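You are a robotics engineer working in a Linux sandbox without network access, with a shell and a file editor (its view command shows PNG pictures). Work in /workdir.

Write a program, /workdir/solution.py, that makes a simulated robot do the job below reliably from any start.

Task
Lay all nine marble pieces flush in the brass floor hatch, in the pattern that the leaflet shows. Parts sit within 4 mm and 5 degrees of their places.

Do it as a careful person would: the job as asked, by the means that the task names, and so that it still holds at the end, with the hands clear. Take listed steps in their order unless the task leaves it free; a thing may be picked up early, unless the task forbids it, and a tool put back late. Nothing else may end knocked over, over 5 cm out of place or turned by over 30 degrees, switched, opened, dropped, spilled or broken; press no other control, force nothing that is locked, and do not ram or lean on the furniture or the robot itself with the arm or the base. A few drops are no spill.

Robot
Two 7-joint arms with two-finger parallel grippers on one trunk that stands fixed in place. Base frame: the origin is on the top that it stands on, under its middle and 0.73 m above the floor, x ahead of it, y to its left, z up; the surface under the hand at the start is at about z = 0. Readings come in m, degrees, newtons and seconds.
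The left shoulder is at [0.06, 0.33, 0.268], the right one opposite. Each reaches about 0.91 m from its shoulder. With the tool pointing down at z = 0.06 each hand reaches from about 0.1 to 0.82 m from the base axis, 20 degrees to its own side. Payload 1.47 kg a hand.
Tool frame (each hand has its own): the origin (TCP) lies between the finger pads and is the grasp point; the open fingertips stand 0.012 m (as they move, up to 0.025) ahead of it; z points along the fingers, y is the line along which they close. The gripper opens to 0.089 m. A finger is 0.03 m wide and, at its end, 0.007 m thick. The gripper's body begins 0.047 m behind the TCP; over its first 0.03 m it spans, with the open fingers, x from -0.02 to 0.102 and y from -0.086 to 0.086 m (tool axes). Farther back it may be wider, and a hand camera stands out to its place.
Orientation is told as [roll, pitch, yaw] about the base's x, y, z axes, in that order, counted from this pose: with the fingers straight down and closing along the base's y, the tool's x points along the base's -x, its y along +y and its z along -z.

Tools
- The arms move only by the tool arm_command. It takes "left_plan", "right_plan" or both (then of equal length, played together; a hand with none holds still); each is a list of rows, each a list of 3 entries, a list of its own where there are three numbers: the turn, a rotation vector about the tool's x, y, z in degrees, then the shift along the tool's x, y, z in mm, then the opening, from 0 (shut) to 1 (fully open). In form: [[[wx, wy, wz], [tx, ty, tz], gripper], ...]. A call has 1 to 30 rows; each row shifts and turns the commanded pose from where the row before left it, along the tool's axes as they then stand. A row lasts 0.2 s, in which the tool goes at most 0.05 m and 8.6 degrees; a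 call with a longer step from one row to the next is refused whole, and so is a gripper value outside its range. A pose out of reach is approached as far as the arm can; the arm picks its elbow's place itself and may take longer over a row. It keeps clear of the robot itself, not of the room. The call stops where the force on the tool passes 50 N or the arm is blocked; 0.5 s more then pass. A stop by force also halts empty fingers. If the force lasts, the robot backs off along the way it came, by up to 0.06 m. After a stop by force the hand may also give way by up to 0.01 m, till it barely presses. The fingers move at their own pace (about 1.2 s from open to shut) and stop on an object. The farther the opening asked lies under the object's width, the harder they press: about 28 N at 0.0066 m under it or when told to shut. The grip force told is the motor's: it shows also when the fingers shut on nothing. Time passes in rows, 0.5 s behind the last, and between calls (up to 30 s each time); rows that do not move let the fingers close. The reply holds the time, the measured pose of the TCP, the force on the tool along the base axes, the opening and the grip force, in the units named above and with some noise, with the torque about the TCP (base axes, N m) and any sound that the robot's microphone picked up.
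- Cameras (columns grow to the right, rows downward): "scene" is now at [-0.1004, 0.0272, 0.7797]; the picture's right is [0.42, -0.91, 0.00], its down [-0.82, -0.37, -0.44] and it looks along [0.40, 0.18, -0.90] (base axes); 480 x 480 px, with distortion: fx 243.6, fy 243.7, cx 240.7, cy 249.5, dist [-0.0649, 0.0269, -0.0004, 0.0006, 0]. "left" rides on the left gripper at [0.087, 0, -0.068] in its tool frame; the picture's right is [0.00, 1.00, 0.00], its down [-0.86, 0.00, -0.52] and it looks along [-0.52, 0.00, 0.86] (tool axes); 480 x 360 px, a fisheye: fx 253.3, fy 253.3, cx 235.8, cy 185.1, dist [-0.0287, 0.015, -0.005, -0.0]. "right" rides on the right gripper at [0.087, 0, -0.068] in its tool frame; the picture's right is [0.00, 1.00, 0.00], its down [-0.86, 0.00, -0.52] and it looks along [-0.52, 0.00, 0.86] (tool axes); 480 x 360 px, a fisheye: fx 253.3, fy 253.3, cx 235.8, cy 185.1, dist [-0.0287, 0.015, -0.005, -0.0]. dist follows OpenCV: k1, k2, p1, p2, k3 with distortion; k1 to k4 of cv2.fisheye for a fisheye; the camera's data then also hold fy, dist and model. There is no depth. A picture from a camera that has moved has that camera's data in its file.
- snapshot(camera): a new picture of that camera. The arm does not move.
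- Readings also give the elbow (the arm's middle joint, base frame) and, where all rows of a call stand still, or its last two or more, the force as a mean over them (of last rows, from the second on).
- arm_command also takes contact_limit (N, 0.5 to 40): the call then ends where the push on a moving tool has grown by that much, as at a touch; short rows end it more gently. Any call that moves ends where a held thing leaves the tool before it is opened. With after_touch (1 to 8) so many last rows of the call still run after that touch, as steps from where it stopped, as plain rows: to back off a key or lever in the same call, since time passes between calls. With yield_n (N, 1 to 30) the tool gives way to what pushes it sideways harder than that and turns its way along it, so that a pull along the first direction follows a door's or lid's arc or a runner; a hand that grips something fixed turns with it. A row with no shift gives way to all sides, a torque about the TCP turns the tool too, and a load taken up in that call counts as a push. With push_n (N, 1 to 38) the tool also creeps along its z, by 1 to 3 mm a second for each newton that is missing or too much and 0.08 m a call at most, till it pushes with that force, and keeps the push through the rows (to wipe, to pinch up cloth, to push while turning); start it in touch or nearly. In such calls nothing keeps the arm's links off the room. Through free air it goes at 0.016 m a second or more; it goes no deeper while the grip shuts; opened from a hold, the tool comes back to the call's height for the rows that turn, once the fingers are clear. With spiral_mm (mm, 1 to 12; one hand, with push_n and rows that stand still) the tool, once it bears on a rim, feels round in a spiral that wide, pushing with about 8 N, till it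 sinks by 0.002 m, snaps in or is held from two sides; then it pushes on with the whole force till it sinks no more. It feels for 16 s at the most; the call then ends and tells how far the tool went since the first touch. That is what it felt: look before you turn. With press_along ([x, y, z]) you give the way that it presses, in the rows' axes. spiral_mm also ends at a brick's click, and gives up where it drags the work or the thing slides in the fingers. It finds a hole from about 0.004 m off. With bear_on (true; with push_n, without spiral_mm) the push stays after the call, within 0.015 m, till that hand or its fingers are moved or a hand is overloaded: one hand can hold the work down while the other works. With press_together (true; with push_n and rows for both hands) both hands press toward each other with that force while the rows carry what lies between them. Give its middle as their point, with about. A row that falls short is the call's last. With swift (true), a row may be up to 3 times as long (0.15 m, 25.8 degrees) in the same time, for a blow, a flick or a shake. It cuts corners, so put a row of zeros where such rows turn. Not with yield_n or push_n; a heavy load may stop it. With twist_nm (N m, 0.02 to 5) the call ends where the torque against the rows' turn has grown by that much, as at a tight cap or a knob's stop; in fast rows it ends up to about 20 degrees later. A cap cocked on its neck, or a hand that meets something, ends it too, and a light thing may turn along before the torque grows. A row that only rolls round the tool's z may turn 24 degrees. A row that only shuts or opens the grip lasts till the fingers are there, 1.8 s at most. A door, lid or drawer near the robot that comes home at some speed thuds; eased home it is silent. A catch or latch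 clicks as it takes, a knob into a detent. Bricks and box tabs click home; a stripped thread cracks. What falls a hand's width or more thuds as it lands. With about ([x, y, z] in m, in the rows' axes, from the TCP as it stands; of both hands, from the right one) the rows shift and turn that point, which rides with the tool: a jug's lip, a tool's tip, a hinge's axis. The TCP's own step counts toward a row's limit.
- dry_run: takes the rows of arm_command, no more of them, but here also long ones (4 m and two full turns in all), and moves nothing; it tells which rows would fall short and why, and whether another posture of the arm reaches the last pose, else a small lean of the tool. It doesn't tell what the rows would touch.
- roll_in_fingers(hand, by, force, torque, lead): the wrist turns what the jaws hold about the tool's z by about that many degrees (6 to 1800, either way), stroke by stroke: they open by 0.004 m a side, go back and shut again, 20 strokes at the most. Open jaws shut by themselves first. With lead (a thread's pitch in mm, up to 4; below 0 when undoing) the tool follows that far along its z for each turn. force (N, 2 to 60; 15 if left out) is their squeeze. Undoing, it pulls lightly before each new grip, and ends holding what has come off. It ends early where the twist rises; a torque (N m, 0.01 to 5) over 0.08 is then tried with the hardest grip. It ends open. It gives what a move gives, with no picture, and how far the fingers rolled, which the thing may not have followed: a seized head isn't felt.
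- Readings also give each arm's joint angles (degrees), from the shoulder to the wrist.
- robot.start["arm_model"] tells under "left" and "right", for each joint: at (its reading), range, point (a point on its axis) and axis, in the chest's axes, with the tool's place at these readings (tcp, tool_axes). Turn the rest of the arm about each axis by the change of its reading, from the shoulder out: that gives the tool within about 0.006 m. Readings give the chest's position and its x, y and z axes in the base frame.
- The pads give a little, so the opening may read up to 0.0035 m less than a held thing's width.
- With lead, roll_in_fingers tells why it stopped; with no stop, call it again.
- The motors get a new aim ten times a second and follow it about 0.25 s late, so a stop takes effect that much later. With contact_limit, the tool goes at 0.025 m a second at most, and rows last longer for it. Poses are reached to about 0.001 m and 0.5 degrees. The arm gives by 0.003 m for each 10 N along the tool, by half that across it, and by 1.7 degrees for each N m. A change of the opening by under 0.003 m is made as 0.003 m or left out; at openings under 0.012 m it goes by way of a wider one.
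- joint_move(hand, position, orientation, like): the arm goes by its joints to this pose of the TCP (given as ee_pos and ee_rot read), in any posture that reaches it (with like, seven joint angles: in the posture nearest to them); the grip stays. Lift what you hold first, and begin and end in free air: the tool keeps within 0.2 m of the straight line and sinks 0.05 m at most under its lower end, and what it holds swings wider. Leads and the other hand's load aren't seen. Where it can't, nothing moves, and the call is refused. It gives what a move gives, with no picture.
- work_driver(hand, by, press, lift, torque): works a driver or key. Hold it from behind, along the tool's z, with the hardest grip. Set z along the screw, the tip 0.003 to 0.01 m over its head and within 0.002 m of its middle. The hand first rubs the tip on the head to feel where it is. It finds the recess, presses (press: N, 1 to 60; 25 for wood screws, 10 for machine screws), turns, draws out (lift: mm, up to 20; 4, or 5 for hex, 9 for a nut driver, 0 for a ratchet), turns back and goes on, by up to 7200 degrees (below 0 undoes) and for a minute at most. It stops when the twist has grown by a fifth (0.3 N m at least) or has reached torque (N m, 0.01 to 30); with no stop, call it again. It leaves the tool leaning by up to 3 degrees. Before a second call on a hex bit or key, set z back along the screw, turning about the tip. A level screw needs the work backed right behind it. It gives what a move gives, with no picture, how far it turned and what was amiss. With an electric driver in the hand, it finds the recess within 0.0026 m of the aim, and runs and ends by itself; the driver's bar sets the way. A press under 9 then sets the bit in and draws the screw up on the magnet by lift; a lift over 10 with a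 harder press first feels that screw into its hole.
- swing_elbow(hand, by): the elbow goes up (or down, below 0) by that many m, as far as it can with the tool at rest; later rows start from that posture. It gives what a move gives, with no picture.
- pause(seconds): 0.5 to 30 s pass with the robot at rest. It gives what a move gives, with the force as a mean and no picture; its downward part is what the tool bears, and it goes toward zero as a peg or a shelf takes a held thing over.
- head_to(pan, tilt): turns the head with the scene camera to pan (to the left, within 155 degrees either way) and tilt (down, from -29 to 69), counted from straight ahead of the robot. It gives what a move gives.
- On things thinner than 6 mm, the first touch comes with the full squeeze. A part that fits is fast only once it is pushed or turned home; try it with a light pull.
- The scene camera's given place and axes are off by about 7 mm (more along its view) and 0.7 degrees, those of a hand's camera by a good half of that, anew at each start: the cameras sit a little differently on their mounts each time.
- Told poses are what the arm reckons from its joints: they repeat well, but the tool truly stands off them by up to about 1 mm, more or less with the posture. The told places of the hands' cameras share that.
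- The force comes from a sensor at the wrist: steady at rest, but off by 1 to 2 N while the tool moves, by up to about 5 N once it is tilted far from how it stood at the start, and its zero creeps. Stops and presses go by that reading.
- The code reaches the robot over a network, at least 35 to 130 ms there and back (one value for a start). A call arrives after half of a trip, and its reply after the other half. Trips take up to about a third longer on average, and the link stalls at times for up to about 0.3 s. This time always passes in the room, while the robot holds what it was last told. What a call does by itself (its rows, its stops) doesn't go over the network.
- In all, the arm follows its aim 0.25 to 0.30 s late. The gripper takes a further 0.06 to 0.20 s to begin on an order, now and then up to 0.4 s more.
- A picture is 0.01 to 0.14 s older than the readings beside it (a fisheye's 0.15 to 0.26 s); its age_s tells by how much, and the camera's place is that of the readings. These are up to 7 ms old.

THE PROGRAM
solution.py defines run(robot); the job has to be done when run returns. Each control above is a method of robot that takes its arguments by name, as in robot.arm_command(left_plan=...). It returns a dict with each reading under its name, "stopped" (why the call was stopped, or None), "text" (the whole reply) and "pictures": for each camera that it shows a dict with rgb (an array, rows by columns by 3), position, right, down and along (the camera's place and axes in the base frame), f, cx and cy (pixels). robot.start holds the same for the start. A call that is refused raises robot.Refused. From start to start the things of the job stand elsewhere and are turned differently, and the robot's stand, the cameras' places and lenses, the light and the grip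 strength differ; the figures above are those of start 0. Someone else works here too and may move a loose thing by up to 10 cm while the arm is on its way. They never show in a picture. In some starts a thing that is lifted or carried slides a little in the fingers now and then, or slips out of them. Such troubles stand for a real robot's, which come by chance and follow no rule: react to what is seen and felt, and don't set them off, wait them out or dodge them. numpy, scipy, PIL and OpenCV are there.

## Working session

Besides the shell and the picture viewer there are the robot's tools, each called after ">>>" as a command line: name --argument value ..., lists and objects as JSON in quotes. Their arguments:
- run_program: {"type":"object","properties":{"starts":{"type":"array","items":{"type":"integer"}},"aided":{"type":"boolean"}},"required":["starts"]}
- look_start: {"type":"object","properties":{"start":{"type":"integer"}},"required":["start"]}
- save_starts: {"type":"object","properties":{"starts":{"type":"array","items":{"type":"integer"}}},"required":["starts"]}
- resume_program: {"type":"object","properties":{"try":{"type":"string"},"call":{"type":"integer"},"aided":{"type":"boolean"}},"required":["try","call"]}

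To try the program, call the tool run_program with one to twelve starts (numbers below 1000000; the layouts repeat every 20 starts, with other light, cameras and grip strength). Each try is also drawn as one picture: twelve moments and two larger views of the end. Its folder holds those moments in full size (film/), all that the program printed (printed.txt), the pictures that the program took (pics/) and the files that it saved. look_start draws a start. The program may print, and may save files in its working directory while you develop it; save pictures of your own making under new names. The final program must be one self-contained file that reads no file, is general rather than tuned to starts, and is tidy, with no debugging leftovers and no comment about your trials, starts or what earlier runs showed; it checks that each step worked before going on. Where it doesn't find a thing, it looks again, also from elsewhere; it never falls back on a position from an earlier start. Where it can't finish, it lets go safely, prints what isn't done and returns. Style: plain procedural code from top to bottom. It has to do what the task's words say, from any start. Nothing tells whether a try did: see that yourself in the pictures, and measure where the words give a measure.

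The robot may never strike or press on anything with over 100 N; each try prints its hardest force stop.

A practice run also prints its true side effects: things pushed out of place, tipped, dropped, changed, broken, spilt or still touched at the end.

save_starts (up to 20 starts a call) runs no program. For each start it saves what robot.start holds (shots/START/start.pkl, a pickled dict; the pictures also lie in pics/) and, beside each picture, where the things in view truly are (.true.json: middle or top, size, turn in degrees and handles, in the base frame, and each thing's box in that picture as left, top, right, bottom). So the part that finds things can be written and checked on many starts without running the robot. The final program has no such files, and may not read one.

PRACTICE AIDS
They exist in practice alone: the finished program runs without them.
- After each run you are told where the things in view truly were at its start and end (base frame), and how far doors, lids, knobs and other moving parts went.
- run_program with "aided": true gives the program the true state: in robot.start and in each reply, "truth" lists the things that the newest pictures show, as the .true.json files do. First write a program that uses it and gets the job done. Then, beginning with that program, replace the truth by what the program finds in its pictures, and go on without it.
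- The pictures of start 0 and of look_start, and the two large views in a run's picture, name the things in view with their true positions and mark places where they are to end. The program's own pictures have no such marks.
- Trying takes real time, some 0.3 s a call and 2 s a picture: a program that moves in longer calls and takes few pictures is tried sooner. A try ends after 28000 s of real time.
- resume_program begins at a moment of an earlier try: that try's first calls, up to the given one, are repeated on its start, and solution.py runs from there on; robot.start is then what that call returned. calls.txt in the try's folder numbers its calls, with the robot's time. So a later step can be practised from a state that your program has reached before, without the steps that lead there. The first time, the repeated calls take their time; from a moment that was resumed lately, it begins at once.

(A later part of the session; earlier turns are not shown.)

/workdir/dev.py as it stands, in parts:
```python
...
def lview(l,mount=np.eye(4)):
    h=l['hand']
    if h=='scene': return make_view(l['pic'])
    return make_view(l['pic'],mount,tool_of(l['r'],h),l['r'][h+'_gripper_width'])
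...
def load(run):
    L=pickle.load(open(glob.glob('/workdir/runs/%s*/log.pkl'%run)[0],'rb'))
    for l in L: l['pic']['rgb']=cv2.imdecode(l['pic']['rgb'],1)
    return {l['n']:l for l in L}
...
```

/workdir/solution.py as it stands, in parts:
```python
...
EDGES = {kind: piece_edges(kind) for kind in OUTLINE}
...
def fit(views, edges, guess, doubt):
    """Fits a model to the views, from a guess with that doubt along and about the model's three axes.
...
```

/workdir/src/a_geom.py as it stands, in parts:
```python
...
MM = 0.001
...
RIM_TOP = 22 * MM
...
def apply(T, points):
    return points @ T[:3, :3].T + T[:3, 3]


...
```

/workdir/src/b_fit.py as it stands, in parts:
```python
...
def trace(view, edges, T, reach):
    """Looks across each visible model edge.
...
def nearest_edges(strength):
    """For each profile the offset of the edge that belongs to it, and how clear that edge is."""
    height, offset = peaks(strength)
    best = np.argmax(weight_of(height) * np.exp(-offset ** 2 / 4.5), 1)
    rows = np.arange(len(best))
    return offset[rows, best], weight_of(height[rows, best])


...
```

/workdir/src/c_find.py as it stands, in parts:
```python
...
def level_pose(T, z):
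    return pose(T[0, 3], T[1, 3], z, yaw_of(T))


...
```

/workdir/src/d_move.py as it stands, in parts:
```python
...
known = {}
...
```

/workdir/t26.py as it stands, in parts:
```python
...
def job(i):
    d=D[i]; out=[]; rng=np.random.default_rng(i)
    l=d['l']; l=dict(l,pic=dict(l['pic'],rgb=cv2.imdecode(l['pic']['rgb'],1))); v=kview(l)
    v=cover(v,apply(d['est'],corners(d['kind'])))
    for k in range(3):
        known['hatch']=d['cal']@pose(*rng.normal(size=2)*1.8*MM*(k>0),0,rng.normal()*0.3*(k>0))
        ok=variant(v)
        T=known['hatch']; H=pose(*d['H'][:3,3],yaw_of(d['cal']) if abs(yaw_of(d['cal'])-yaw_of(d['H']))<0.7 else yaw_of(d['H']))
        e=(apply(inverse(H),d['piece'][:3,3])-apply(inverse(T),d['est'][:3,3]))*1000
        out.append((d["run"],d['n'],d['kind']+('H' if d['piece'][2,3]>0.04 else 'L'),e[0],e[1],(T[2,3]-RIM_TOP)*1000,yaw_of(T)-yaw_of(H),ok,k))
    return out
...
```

View /workdir/v/a.png

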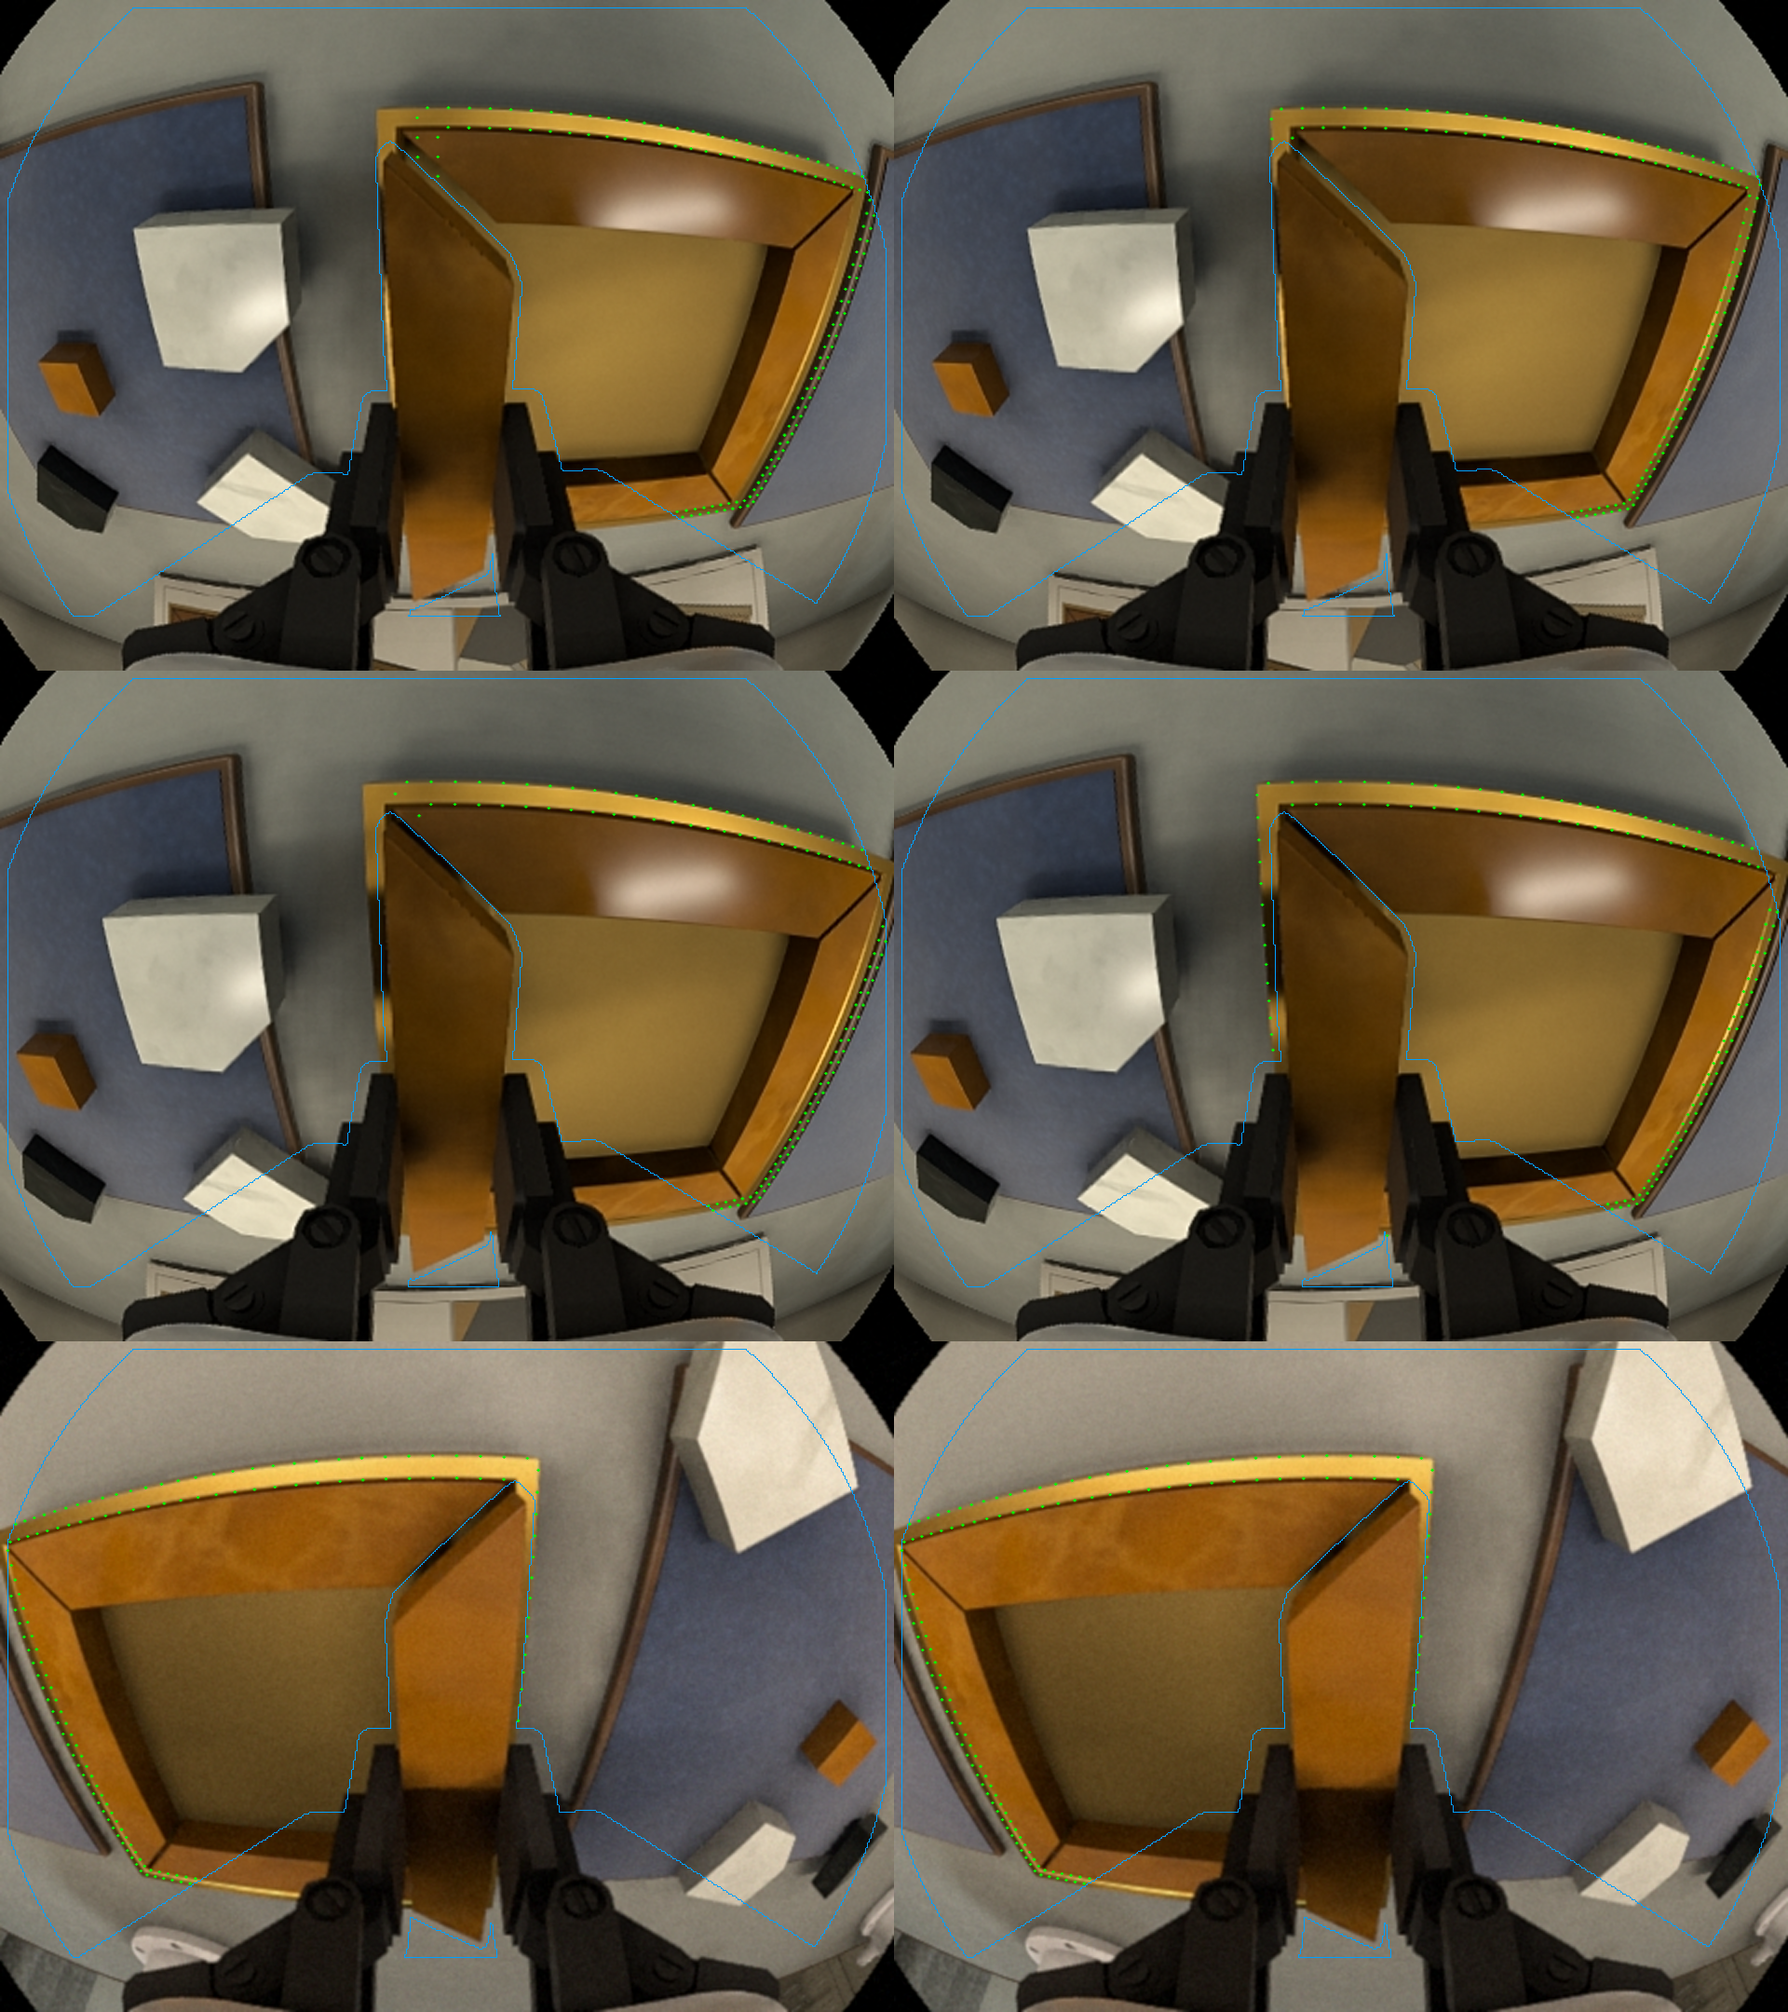

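```bash
cd /workdir; cat > t28.py <<'EOF'
from dev import *
from multiprocessing import Pool
import os
def job(run):
    L=load(run); out=[]
    last=L[max(L)]['known']
    for n,l in L.items():
        if l['hand']=='scene' or l['tag'] not in('calibrate','<listcomp>','look_from'): continue
        if l['tag']!='calibrate' and len(l['known']['laid'])<9: continue
        v=lview(l,last['mount'][l['hand']])
        T,s=fit([v],EDGES['hatch'],level_pose(last['hatch'],RIM_TOP),[2*MM,2*MM,1.5*MM,0.1,0.1,0.5])
        st,bm,_,e=trace(v,EDGES['hatch'],T,3); off,cl=nearest_edges(st)
        k=(bm[:,:3]*e[:,3]).sum(1)*MM
        ring=np.where(e[:,0,2]<-0.01,2,np.where(np.abs(e[:,0,:2]).max(1)>0.08,0,1))
        out.append((l['tag']=='calibrate',s,(T[2,3]-RIM_TOP)/MM,[np.median((off/k)[(ring==r)&(cl>0.6)]) if ((ring==r)&(cl>0.6)).sum()>5 else np.nan for r in range(3)],[np.mean(cl[ring==r]) if (ring==r).any() else np.nan for r in range(3)]))
    return out
runs=[r for r in sorted(os.listdir('runs')) if r[:3]>='018']
with Pool(2) as p: A=sum(p.map(job,runs),[])
for c in (True,False):
    B=[a for a in A if a[0]==c]; print(c,len(B),'support',np.percentile([b[1] for b in B],[0,10,50]).round(2),'z',np.mean([b[2] for b in B]).round(2),'offs',np.nanmean([b[3] for b in B],0).round(2),'clar',np.nanmean([b[4] for b in B],0).round(2))
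EOF
python3 t28.py
```

```text
True 184 support [0.74 0.81 0.88] z -0.33 offs [0.05 0.07  nan] clar [0.96 0.99  nan]
False 66 support [0.73 0.78 0.84] z 0.29 offs [-0.12 -0.17   nan] clar [0.96 0.87  nan]/workdir/t28.py:20: RuntimeWarning: Mean of empty slice
  B=[a for a in A if a[0]==c]; print(c,len(B),'support',np.percentile([b[1] for b in B],[0,10,50]).round(2),'z',np.mean([b[2] for b in B]).round(2),'offs',np.nanmean([b[3] for b in B],0).round(2),'clar',np.nanmean([b[4] for b in B],0).round(2))
```

```bash
cd /workdir; sed -i 's/rng.normal(size=2)\*1.8\*MM/rng.normal(size=2)*0.8*MM/' t26.py; cat > vb.py <<'EOF'
import os
RAD=float(os.environ.get('RAD',0.1)); ZD=float(os.environ.get('ZD',0.7)); XD=float(os.environ.get('XD',1.0))
def variant(view):
    H=known['hatch']; E=EDGES['hatch']
    mid=(view['pose'][:2,3]+view['tool'][:2,3])/2
    near=np.linalg.norm(apply(H,E[:,0])[:,:2]-mid,axis=1)<RAD
    T,s=fit([view],E[near],H,[XD*MM,XD*MM,ZD*MM,0.1,0.1,0.5])
    known['hatch']=level_pose(T,T[2,3]); return s>0.6
EOF
for a in "1 0.7" "0.115 0.7" "1 0.1"; do set -- $a; echo RAD $1 ZD $2; RAD=$1 ZD=$2 python3 t26.py vb.py 2; done
```

```text
RAD 1 ZD 0.7
blackH    156 rms [0.67 0.64 0.41 0.38] meanz 0.05 p50 0.68 p90 1.34 max 5.28 >1.5: 7 >2: 1 fail 0
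blackL    159 rms [0.54 0.69 0.41 0.38] meanz -0.01 p50 0.62 p90 1.25 max 4.21 >1.5: 7 >2: 1 fail 0
diamondH  78 rms [0.64 0.72 0.55 0.43] meanz -0.34 p50 0.76 p90 1.61 max 2.02 >1.5: 13 >2: 1 fail 1
diamondL  84 rms [0.52 0.53 0.64 0.42] meanz -0.52 p50 0.65 p90 1.01 max 1.83 >1.5: 3 >2: 0 fail 0
stripH    315 rms [0.56 0.6  0.93 0.3 ] meanz -0.66 p50 0.68 p90 1.19 max 2.29 >1.5: 13 >2: 2 fail 2
stripL    330 rms [0.59 0.49 1.02 0.28] meanz -0.77 p50 0.67 p90 1.14 max 1.63 >1.5: 3 >2: 0 fail 0
whiteH    156 rms [0.52 0.58 0.4  0.28] meanz 0.07 p50 0.61 p90 1.23 max 1.61 >1.5: 3 >2: 0 fail 0
whiteL    159 rms [0.55 0.63 0.37 0.29] meanz -0.02 p50 0.70 p90 1.28 max 1.86 >1.5: 5 >2: 0 fail 0
('018_start31', 203, 'stripH') 1 [ 2.3 -0.3  0.5 -0.5]
('018_start32', 362, 'diamondH') 1 [-2.   0.4 -0.8 -0.4]
('019_start41', 366, 'blackL') 2 [ 0.   4.2 -0.5 -0.5]
('019_start43', 102, 'stripH') 0 [ 2.  -0.5 -1.   0.1]
('019_start47', 307, 'blackH') 2 [ 5.3  0.4 -0.1 -0.2]
RAD 0.115 ZD 0.7
blackH    156 rms [0.68 0.63 0.41 0.38] meanz 0.12 p50 0.70 p90 1.33 max 5.28 >1.5: 8 >2: 1 fail 0
blackL    159 rms [0.53 0.83 0.48 0.37] meanz 0.02 p50 0.63 p90 1.32 max 4.25 >1.5: 9 >2: 3 fail 0
diamondH  78 rms [0.62 0.73 0.6  0.43] meanz -0.42 p50 0.78 p90 1.66 max 1.73 >1.5: 12 >2: 0 fail 0
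diamondL  84 rms [0.67 0.54 0.67 0.42] meanz -0.54 p50 0.65 p90 1.08 max 3.83 >1.5: 4 >2: 1 fail 1
stripH    315 rms [0.53 0.5  0.2  0.3 ] meanz -0.18 p50 0.62 p90 1.07 max 2.03 >1.5: 6 >2: 1 fail 0
stripL    330 rms [0.58 0.49 0.27 0.28] meanz -0.24 p50 0.66 p90 1.09 max 2.22 >1.5: 4 >2: 1 fail 0
whiteH    156 rms [0.51 0.57 0.37 0.27] meanz 0.14 p50 0.60 p90 1.22 max 1.61 >1.5: 3 >2: 0 fail 0
whiteL    159 rms [0.54 0.63 0.32 0.28] meanz 0.04 p50 0.69 p90 1.31 max 1.84 >1.5: 5 >2: 0 fail 0
('018_start31', 410, 'diamondL') 1 [-3.8  0.6  0.3 -0.3]
('019_start41', 366, 'blackL') 0 [ 0.   4.3 -0.4 -0.5]
('019_start41', 366, 'blackL') 1 [ 0.   4.2 -0.4 -0.5]
('019_start41', 366, 'blackL') 2 [ 0.   4.2 -0.4 -0.5]
('019_start43', 167, 'stripH') 1 [ 0.1  2.  -0.2  0.6]
('019_start47', 134, 'stripL') 1 [ 0.1 -2.2 -0.2  0.1]
('019_start47', 307, 'blackH') 2 [ 5.3  0.4 -0.1 -0.2]
RAD 1 ZD 0.1
blackH    156 rms [0.6  0.64 0.08 0.38] meanz 0.02 p50 0.68 p90 1.24 max 3.05 >1.5: 5 >2: 2 fail 1
blackL    159 rms [0.55 0.67 0.09 0.37] meanz 0.00 p50 0.60 p90 1.28 max 4.38 >1.5: 6 >2: 1 fail 1
diamondH  78 rms [0.62 0.7  0.08 0.43] meanz -0.04 p50 0.76 p90 1.58 max 2.12 >1.5: 10 >2: 1 fail 1
diamondL  84 rms [0.5  0.53 0.09 0.41] meanz -0.07 p50 0.63 p90 1.00 max 1.83 >1.5: 3 >2: 0 fail 0
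stripH    315 rms [0.75 0.98 0.06 0.3 ] meanz -0.04 p50 0.78 p90 1.96 max 4.24 >1.5: 49 >2: 29 fail 2
stripL    330 rms [0.72 0.8  0.07 0.27] meanz -0.06 p50 0.75 p90 1.42 max 3.54 >1.5: 29 >2: 18 fail 0
whiteH    156 rms [0.51 0.58 0.09 0.27] meanz 0.03 p50 0.59 p90 1.20 max 1.61 >1.5: 3 >2: 0 fail 0
whiteL    159 rms [0.53 0.62 0.09 0.29] meanz 0.01 p50 0.67 p90 1.30 max 1.85 >1.5: 3 >2: 0 fail 0
('018_start20', 132, 'stripH') 0 [-0.2  2.3 -0.1  0.9]
('018_start20', 132, 'stripH') 1 [-0.2  2.3 -0.1  0.9]
('018_start20', 132, 'stripH') 2 [-0.2  2.3 -0.   0.9]
('018_start25', 186, 'stripH') 0 [ 0.9 -2.3 -0.1  0. ]
('018_start25', 186, 'stripH') 1 [ 0.9 -2.3 -0.1  0. ]
('018_start25', 186, 'stripH') 2 [ 0.9 -2.3 -0.1  0. ]
('018_start25', 188, 'stripL') 0 [ 0.3 -2.5 -0.1 -0. ]
('018_start25', 188, 'stripL') 1 [ 0.3 -2.6 -0.1 -0. ]
('018_start25', 188, 'stripL') 2 [ 0.3 -2.5 -0.1 -0. ]
('018_start26', 145, 'stripH') 0 [ 0.4 -2.6 -0.1  0. ]
('018_start26', 145, 'stripH') 1 [ 0.4 -2.5 -0.1  0. ]
('018_start26', 145, 'stripH') 2 [ 0.4 -2.6 -0.1  0. ]
('018_start26', 147, 'stripL') 0 [ 0.4 -3.  -0.1  0. ]
('018_start26', 147, 'stripL') 1 [ 0.4 -3.  -0.1  0. ]
('018_start26', 147, 'stripL') 2 [ 0.4 -3.1 -0.1  0. ]
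('018_start31', 203, 'stripH') 1 [ 2.4 -0.   0.  -0.4]
('018_start32', 362, 'diamondH') 1 [-2.1  0.2 -0.  -0.3]
('018_start35', 182, 'stripH') 0 [-0.2 -3.2 -0.1 -0. ]
('018_start35', 182, 'stripH') 1 [-0.2 -3.1 -0.1 -0. ]
('018_start35', 182, 'stripH') 2 [-0.1 -3.2 -0.1 -0. ]
('019_start20', 165, 'stripH') 2 [2.1 0.3 0.  0.2]
('019_start20', 328, 'blackH') 2 [ 3.1  0.  -0.   0.6]
('019_start41', 366, 'blackL') 2 [-0.   4.4 -0.1 -0.5]
('019_start42', 157, 'stripL') 0 [ 0.8 -3.1 -0.   0.1]
('019_start42', 157, 'stripL') 1 [ 0.8 -3.1 -0.   0.1]
('019_start42', 157, 'stripL') 2 [ 0.8 -3.1 -0.   0.1]
('019_start43', 71, 'stripH') 0 [-3.  -0.2 -0.  -0. ]
('019_start43', 71, 'stripH') 1 [-3.1 -0.2 -0.  -0. ]
('019_start43', 71, 'stripH') 2 [-2.6 -0.2 -0.  -0. ]
('019_start43', 73, 'stripL') 0 [-2.8  0.1 -0.   0. ]
('019_start43', 73, 'stripL') 1 [-2.7  0.1 -0.   0. ]
('019_start43', 102, 'stripH') 0 [ 3.  -0.5 -0.1  0.2]
('019_start43', 102, 'stripH') 1 [ 3.  -0.5 -0.1  0.2]
('019_start43', 102, 'stripH') 2 [ 3.  -0.5 -0.1  0.2]
('019_start43', 104, 'stripL') 0 [ 3.2 -0.3 -0.1  0.2]
('019_start43', 104, 'stripL') 1 [ 3.1 -0.3 -0.1  0.2]
('019_start43', 104, 'stripL') 2 [ 3.3 -0.3 -0.1  0.2]
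('019_start43', 133, 'stripH') 0 [ 0.3  4.2 -0.1  0.2]
('019_start43', 133, 'stripH') 1 [ 0.3  4.2 -0.1  0.3]
('019_start43', 133, 'stripH') 2 [ 0.3  4.2 -0.1  0.2]
('019_start43', 135, 'stripL') 0 [ 0.4  3.4 -0.1  0.1]
('019_start43', 135, 'stripL') 1 [ 0.4  3.5 -0.   0.1]
('019_start43', 167, 'stripH') 1 [0.1 2.1 0.  0.6]
('019_start47', 307, 'blackH') 2 [ 2.4  0.4 -0.  -0.2]
('019_start50', 122, 'stripH') 0 [ 2.   0.2 -0.   0.1]
('019_start50', 122, 'stripH') 1 [ 2.   0.2 -0.   0.1]
('019_start56', 191, 'stripH') 0 [-0.1 -3.7 -0.1 -0. ]
('019_start56', 191, 'stripH') 1 [-0.1 -3.6 -0.1 -0. ]
('019_start56', 191, 'stripH') 2 [-0.1 -3.7 -0.1 -0. ]
('019_start56', 193, 'stripL') 2 [-0.4 -3.5 -0.1 -0.1]
('019_start59', 135, 'stripL') 1 [-0.3  2.4 -0.   0.1]
```

```bash
cd /workdir && ls && wc -l src/*.py && diff -r src src_bak19; cat src/a_geom.py src/b_fit.py
```

```text
__pycache__
build.sh
cam.py
col.pkl
dev.py
dims.py
e1.py
e2.py
e3.py
e4.py
e5.py
e6.py
e7.py
ev
hat.pkl
hat2.pkl
held.pkl
hooks.py
lint.py
mkexp.py
old
p
pics
probe_base.py
q
runs
shots
solution.py
src
src_bak19
start0
sub.py
t1.py
t10.py
t11.py
t12.py
t13.py
t14.py
t15.py
t2.py
t20.py
t21.py
t22.py
t23.py
t24.py
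t25.py
t26.py
t27.py
t28.py
t3.py
t4.py
t5.py
t6.py
t7.py
t8.py
t9.py
v
va.py
vb.py
vc.py
vd.py
watch.py
   96 src/a_geom.py
  237 src/b_fit.py
  177 src/c_find.py
  272 src/d_move.py
  153 src/e_survey.py
  411 src/f_handle.py
  109 src/g_job.py
 1455 total
diff -r src/b_fit.py src_bak19/b_fit.py
5,9c5,6
< def edge_ring(outline, z, face, spacing, inward=False, tint=(0, 0, 0)):
<     """Rows of (point, direction, normal of the level face, normal of the side face, tint) round an outline.
< 
<     The tint is a mix of red, green and blue that has to fall off across the edge, away from the body.
<     """
---
> def edge_ring(outline, z, face, spacing, inward=False):
>     """Rows of (point, direction, normal of the level face, normal of the side face) round an outline."""
12,13c9,10
<     rows = at_height(points, z), np.cross([0, 0, 1], normal), [0, 0, face], -normal if inward else normal, tint
<     return np.stack(np.broadcast_arrays(*rows), 1)
---
>     level = np.tile([0.0, 0.0, face], (len(points), 1))
>     return np.stack([at_height(points, z), np.cross([0, 0, 1], normal), level, -normal if inward else normal], 1)
32,34c29,30
< BRASS_TINT = (0, 2, -1)
< EDGES["hatch"] = np.vstack([edge_ring(RIM_OUTER * SQUARE, 0.0, 1, 5 * MM, tint=BRASS_TINT),
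<                             edge_ring(RIM_INNER * SQUARE, 0.0, 1, 5 * MM, inward=True, tint=BRASS_TINT),
---
> EDGES["hatch"] = np.vstack([edge_ring(RIM_OUTER * SQUARE, 0.0, 1, 5 * MM),
>                             edge_ring(RIM_INNER * SQUARE, 0.0, 1, 5 * MM, inward=True),
135d130
<     normal[np.einsum("ni,nij,nj->n", normal, slope, edges[:, 3]) < 0] *= -1
140,141c135
<     change = colour[:, 4:] - colour[:, :-4]
<     strength = np.linalg.norm(change, axis=2) * (np.einsum("nki,ni->nk", change, edges[:, 4]) <= 0)
---
>     strength = np.linalg.norm(colour[:, 4:] - colour[:, :-4], axis=2)
"""Lays the nine marble pieces in the brass floor hatch, in the leaflet's order and pattern.

Lengths are in metres, angles in degrees, poses are 4 x 4 matrices in the base frame.
"""
import itertools

import cv2
import numpy as np
from scipy.spatial.transform import Rotation

MM = 0.001
THICK = 16 * MM
RIM_TOP = 22 * MM
RIM_OUTER = 81 * MM
RIM_INNER = 76 * MM
WALL = 75.3 * MM
STRIP = MM * np.array([[-74.3, -12.2], [74.3, -12.2], [49.9, 12.2], [-49.9, 12.2]])
TILE = MM * np.array([[24.7, 24.7], [-24.7, 24.7], [-24.7, -6.0], [-6.0, -24.7], [24.7, -24.7]])
SQUARE = np.array([[1.0, 1.0], [-1.0, 1.0], [-1.0, -1.0], [1.0, -1.0]])
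OUTLINE = {"strip": STRIP, "white": TILE, "black": TILE, "diamond": 13.1 * MM * SQUARE}
# The leaflet is a tent; this is its printed side, from the middle of its foot.
LEAFLET = np.array([[0.0, 0.21, 0.0], [0.0, -0.21, 0.0], [0.135, -0.21, 0.265], [0.135, 0.21, 0.265]])


# ---------------------------------------------------------------- poses and outlines

def pose(x=0.0, y=0.0, z=0.0, yaw=0.0, pitch=0.0, roll=0.0):
    T = np.eye(4)
    T[:3, :3] = Rotation.from_euler("xyz", [roll, pitch, yaw], degrees=True).as_matrix()
    T[:3, 3] = x, y, z
    return T


def nudge(step):
    """The pose of a shift (first three numbers) and a rotation vector in radians (last three)."""
    T = np.eye(4)
    T[:3, :3] = Rotation.from_rotvec(step[3:]).as_matrix()
    T[:3, 3] = step[:3]
    return T


def step_of(T):
    return np.concatenate([T[:3, 3], Rotation.from_matrix(T[:3, :3]).as_rotvec()])


def inverse(T):
    return np.linalg.inv(T)


def apply(T, points):
    return points @ T[:3, :3].T + T[:3, 3]


def unit(v):
    return v / np.maximum(np.linalg.norm(v, axis=-1, keepdims=True), 1e-12)


def wrap(angle, period=360):
    return (angle + period / 2) % period - period / 2


def yaw_of(T):
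    return np.degrees(np.arctan2(T[1, 0], T[0, 0]))


def tilt_of(T):
    return np.degrees(np.arccos(min(1.0, abs(T[2, 2]))))


def apart(a, b):
    """The distance between two poses, seen from above."""
    return np.hypot(*(a - b)[:2, 3])


def at_height(outline, z):
    return np.column_stack([outline, np.full(len(outline), z)])


def corners(kind):
    return np.vstack([at_height(OUTLINE[kind], z) for z in (THICK / 2, -THICK / 2)])


def side_normals(outline):
    along = unit(np.roll(outline, -1, 0) - outline)
    return np.column_stack([along[:, 1], -along[:, 0]])


def along_outline(outline, spacing, margin=0.0):
    """Evenly spaced points on a closed outline, each with the number of its side."""
    points, sides = [], []
    for i, (a, b) in enumerate(zip(outline, np.roll(outline, -1, 0))):
        length = np.linalg.norm(b - a)
        count = max(3, int(length / spacing))
        points.append(a + np.linspace(margin, length - margin, count)[:, None] * (b - a) / length)
        sides += [i] * count
    return np.vstack(points), np.array(sides)


# ---------------------------------------------------------------- edge models

def edge_ring(outline, z, face, spacing, inward=False, tint=(0, 0, 0)):
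    """Rows of (point, direction, normal of the level face, normal of the side face, tint) round an outline.

    The tint is a mix of red, green and blue that has to fall off across the edge, away from the body.
    """
    points, sides = along_outline(outline, spacing, 2.5 * MM)
    normal = at_height(side_normals(outline)[sides], 0.0)
    rows = at_height(points, z), np.cross([0, 0, 1], normal), [0, 0, face], -normal if inward else normal, tint
    return np.stack(np.broadcast_arrays(*rows), 1)


def piece_edges(kind):
    """A piece's upper and lower edges; the tiles and the diamond are undercut."""
    spacing = {"strip": 4 * MM, "diamond": 2 * MM}.get(kind, 3 * MM)
    top, bottom = (edge_ring(OUTLINE[kind], face * THICK / 2, face, spacing) for face in (1, -1))
    top[:, 0] -= 0.15 * MM * top[:, 3]
    bottom[:, 0] -= (0.3 if kind == "strip" else 1.0) * MM * bottom[:, 3]
    return np.vstack([top, bottom])


def leaflet_edges():
    sheet = pose(pitch=-np.degrees(np.arctan2(LEAFLET[2, 2], LEAFLET[2, 0])))[:3, :3]
    return edge_ring((LEAFLET @ sheet)[:, :2], 0.0, 1, 10 * MM) @ sheet.T


EDGES = {kind: piece_edges(kind) for kind in OUTLINE}
EDGES["leaflet"] = leaflet_edges()
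BRASS_TINT = (0, 2, -1)
EDGES["hatch"] = np.vstack([edge_ring(RIM_OUTER * SQUARE, 0.0, 1, 5 * MM, tint=BRASS_TINT),
                            edge_ring(RIM_INNER * SQUARE, 0.0, 1, 5 * MM, inward=True, tint=BRASS_TINT),
                            edge_ring(RIM_OUTER * SQUARE, -RIM_TOP, -1, 10 * MM)])


# ---------------------------------------------------------------- pictures

def to_pixels(view, points):
    """Projects base frame points through the view's lens."""
    local = (points - view["pose"][:3, 3]) @ view["pose"][:3, :3]
    x, y, z = local[..., 0], local[..., 1], local[..., 2]
    k = view["dist"]
    if view["model"] == "fisheye":
        radius = np.maximum(np.hypot(x, y), 1e-9)
        angle = np.minimum(np.arctan2(radius, z), np.pi / 2)
        a2 = angle * angle
        scale = angle * (1 + a2 * (k[0] + a2 * (k[1] + a2 * (k[2] + a2 * k[3])))) / radius
        u, v = x * scale, y * scale
    else:
        a, b = x / np.maximum(z, 1e-3), y / np.maximum(z, 1e-3)
        r2 = a * a + b * b
        scale = 1 + r2 * (k[0] + r2 * (k[1] + r2 * k[4]))
        u = a * scale + 2 * k[2] * a * b + k[3] * (r2 + 2 * a * a)
        v = b * scale + 2 * k[3] * a * b + k[2] * (r2 + 2 * b * b)
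    return np.stack([view["f"] * u + view["cx"], view["fy"] * v + view["cy"]], -1)


def sample(image, pixels, how=cv2.INTER_LINEAR):
    flat = np.clip(pixels, -999, 9999).astype(np.float32).reshape(len(pixels), -1, 2)
    return cv2.remap(image, flat, None, how).reshape(pixels.shape[:-1] + image.shape[2:])


def cover(view, points, margin=3):
    """The view with the convex body spanned by the points blanked out."""
    pairs = points[:, None, None] + np.linspace(0, 1, 5)[:, None] * (points[None, :, None] - points[:, None, None])
    hull = cv2.convexHull(np.round(to_pixels(view, pairs.reshape(-1, 3))).astype(np.int32))
    clear = view["clear"].copy()
    cv2.fillConvexPoly(clear, hull, 0)
    cv2.polylines(clear, [hull], True, 0, 2 * margin)
    return dict(view, clear=clear)


def fingertip_reach(width):
    """How far the fingertips stand ahead of the TCP; the jaws swing on 55 mm links."""
    return np.sqrt((55 * MM) ** 2 - ((width - 19 * MM) / 2) ** 2) - 30 * MM


def box(xs, ys, zs):
    return np.array([[x, y, z] for x in xs for y in ys for z in zs])


def finger_boxes(width):
    """Boxes in the tool frame round each finger's pad and round its knuckle."""
    tip, boxes = fingertip_reach(width), []
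    for side in (1, -1):
        inner = side * width / 2
        boxes.append(box([-16 * MM, 16 * MM], [inner, inner + side * 8 * MM], [tip, tip - 40 * MM]))
        boxes.append(np.vstack([box([-18 * MM, 18 * MM], [inner, inner + side * 16 * MM], [tip - 30 * MM]),
                                box([-20 * MM, 20 * MM], [side * 15 * MM, inner + side * 50 * MM], [-47 * MM])]))
    return boxes


def make_view(picture, mount=np.eye(4), tool=None, width=None):
    """A picture with its camera's pose and masks: what the lens shows well, and what of that is clear of fingers."""
    camera = np.eye(4)
    camera[:3, :3] = Rotation.from_matrix(np.column_stack([picture[k] for k in ("right", "down", "along")])).as_matrix()
    camera[:3, 3] = picture["position"]
    rows, columns = picture["rgb"].shape[:2]
    clear = np.zeros((rows, columns), np.uint8)
    clear[4:-4, 4:-4] = 1
    view = {key: picture[key] for key in ("f", "fy", "cx", "cy", "dist", "model")}
    view.update(pose=camera @ mount, image=picture["rgb"].astype(np.float32), lens=clear, clear=clear, tool=tool)
    if tool is not None:
        v, u = np.mgrid[:rows, :columns]
        clear[(np.hypot(u - view["cx"], v - view["cy"]) > 245) | (v > rows - 30)] = 0
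        for body in finger_boxes(width):
            view = cover(view, apply(tool, body), 4)
    return view


# ---------------------------------------------------------------- fitting a model to edges

PROFILE_STEP = 0.5


def trace(view, edges, T, reach):
    """Looks across each visible model edge.

    Gives the edge strength at offsets of -reach to reach pixels, and how many pixels the edge
    moves for a small step of the model's pose and of the camera's pose.
    """
    points = apply(T, edges[:, 0])
    to_eye = unit(view["pose"][:3, 3] - points) @ T[:3, :3]
    level, side = (to_eye * edges[:, 2]).sum(1), (to_eye * edges[:, 3]).sum(1)
    pixels = to_pixels(view, points)
    seen = ((level > 0) | (side > 0.12)) & (sample(view["clear"], pixels[:, None], cv2.INTER_NEAREST)[:, 0] > 0)
    if not seen.any():
        return np.zeros((0, int(2 * reach / PROFILE_STEP) + 1)), np.zeros((0, 6)), np.zeros((0, 6)), edges[:0]
    points, pixels, edges = points[seen], pixels[seen], edges[seen]
    slope = np.stack([to_pixels(view, points + 1e-4 * axis) - pixels for axis in T[:3, :3].T], 2) / 1e-4
    tangent = unit(np.einsum("nij,nj->ni", slope, edges[:, 1]))
    normal = tangent[:, ::-1] * [1, -1]
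    normal[np.einsum("ni,nij,nj->n", normal, slope, edges[:, 3]) < 0] *= -1
    offsets = np.arange(-reach - 1, reach + 1.01, PROFILE_STEP)
    grid = (pixels[:, None, None] + offsets[:, None, None] * normal[:, None, None]
            + np.arange(-2, 3)[:, None] * tangent[:, None, None])
    colour = np.sqrt(np.maximum(sample(view["image"], grid, cv2.INTER_CUBIC).mean(2), 0) + 10)
    change = colour[:, 4:] - colour[:, :-4]
    strength = np.linalg.norm(change, axis=2) * (np.einsum("nki,ni->nk", change, edges[:, 4]) <= 0)
    pull = np.einsum("ni,nij->nj", normal, slope)
    by_model = np.hstack([pull, np.cross(edges[:, 0], pull)])
    in_camera = inverse(view["pose"]) @ T
    pull = pull @ in_camera[:3, :3].T
    by_camera = -np.hstack([pull, np.cross(apply(in_camera, edges[:, 0]), pull)])
    return strength, by_model, by_camera, edges


def peaks(strength):
    """The strength at its local maxima, and their offsets in pixels."""
    before, middle, after = strength[:, :-2], strength[:, 1:-1], strength[:, 2:]
    height = np.where((middle >= before) & (middle > after), middle, 0.0)
    fine = 0.5 * (before - after) / np.minimum(before - 2 * middle + after, -1e-6)
    offset = (np.arange(middle.shape[1]) - middle.shape[1] // 2 + np.clip(fine, -1, 1)) * PROFILE_STEP
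    return height, offset


def weight_of(height):
    """Counts a clear edge as 1 and grain as 0."""
    return height ** 2 / (height ** 2 + 0.6 ** 2)


def nearest_edges(strength):
    """For each profile the offset of the edge that belongs to it, and how clear that edge is."""
    height, offset = peaks(strength)
    best = np.argmax(weight_of(height) * np.exp(-offset ** 2 / 4.5), 1)
    rows = np.arange(len(best))
    return offset[rows, best], weight_of(height[rows, best])


def search_step(traces, spread, pixel_tolerance, random):
    """The pose step, among many drawn within the spread, that lays most of the model on edges."""
    height, _ = peaks(np.vstack([t[0] for t in traces]))
    slopes = np.vstack([t[1] for t in traces])
    bins = np.arange(height.shape[1])
    bell = np.exp(-0.5 * ((bins[:, None] - bins) * PROFILE_STEP / pixel_tolerance) ** 2)
    reward = np.pad((weight_of(height)[:, None, :] * bell).max(2), ((0, 0), (1, 1)))
    rows = np.arange(len(reward))

    def score(steps):
        columns = np.rint(steps @ slopes.T / PROFILE_STEP).astype(int) + reward.shape[1] // 2
        return reward[rows, np.clip(columns, 0, reward.shape[1] - 1)].mean(1) - 0.002 * ((steps / spread) ** 2).sum(1)

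    steps = random.normal(size=(1500, 6)) * spread
    steps[0] = 0
    for scale in (0.5, 0.35, 0.25, 0.15, 0.1, 0.05):
        best = steps[np.argsort(-score(steps))[:40]]
        scatter = random.normal(size=(600, 6)) * spread * scale * (random.random((600, 6)) < 0.6)
        steps = np.vstack([best, np.repeat(best, 15, 0) + scatter])
    return steps[np.argmax(score(steps))]


def fit(views, edges, guess, doubt):
    """Fits a model to the views, from a guess with that doubt along and about the model's three axes.

    Gives the pose and the share of the model's visible edges that the pictures bear out.
    """
    spread = np.concatenate([doubt[:3], np.radians(doubt[3:])]) + 1e-6
    random = np.random.default_rng(0)
    T = guess
    for scale, tolerance in ((1.0, 1.5), (0.4, 0.9)):
        slopes = np.vstack([trace(view, edges, T, 1)[1] for view in views])
        if len(slopes) < 12:
            return guess, 0.0
        reach = int(np.clip(3 * np.linalg.norm(slopes * spread * scale, axis=1).mean(), 3, 30))
        T = T @ nudge(search_step([trace(view, edges, T, reach) for view in views], spread * scale, tolerance, random))
    for _ in range(6):
        traces = [trace(view, edges, T, 3) for view in views]
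        slopes = np.vstack([t[1] for t in traces])
        if len(slopes) < 12:
            return guess, 0.0
        offset, clarity = nearest_edges(np.vstack([t[0] for t in traces]))
        weight = clarity / (1 + (offset / 0.6) ** 2)
        drift = step_of(inverse(guess) @ T)
        T = T @ nudge(np.linalg.solve(slopes.T * weight @ slopes + np.diag(1 / spread ** 2),
                                      slopes.T @ (weight * offset) - drift / spread ** 2))
    return T, float(np.mean(clarity * np.exp(-offset ** 2 / 2)))


def fit_mount(views, hatch):
    """Finds how a hand camera truly sits on its mount from several views of the hatch."""
    own = [fit([view], EDGES["hatch"], hatch, [4 * MM, 4 * MM, 4 * MM, 0.3, 0.3, 1]) for view in views]
    usable = [(view, T) for view, (T, support) in zip(views, own) if support > 0.4]
    if len(usable) < 3:
        return None
    rows, wanted = [], []
    for view, T in usable:
        strength, by_model, by_camera, _ = trace(view, EDGES["hatch"], T, 3)
        offset, clarity = nearest_edges(strength)
        weight = np.sqrt(clarity / (1 + (offset / 0.6) ** 2))
        rows.append(np.hstack([by_model, by_camera]) * weight[:, None])
        wanted.append((offset + by_model @ step_of(inverse(hatch) @ T)) * weight)
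    spread = np.array([0.02, 0.02, 0.5 * MM, 1e-5, 1e-5, 0.1] + [4 * MM] * 3 + [0.007] * 3)
    rows, wanted = np.vstack(rows + [np.diag(3 / spread)]), np.concatenate(wanted + [np.zeros(12)])
    step = np.linalg.lstsq(rows, wanted, rcond=None)[0]
    return nudge(step[6:]), hatch @ nudge(step[:6])
```

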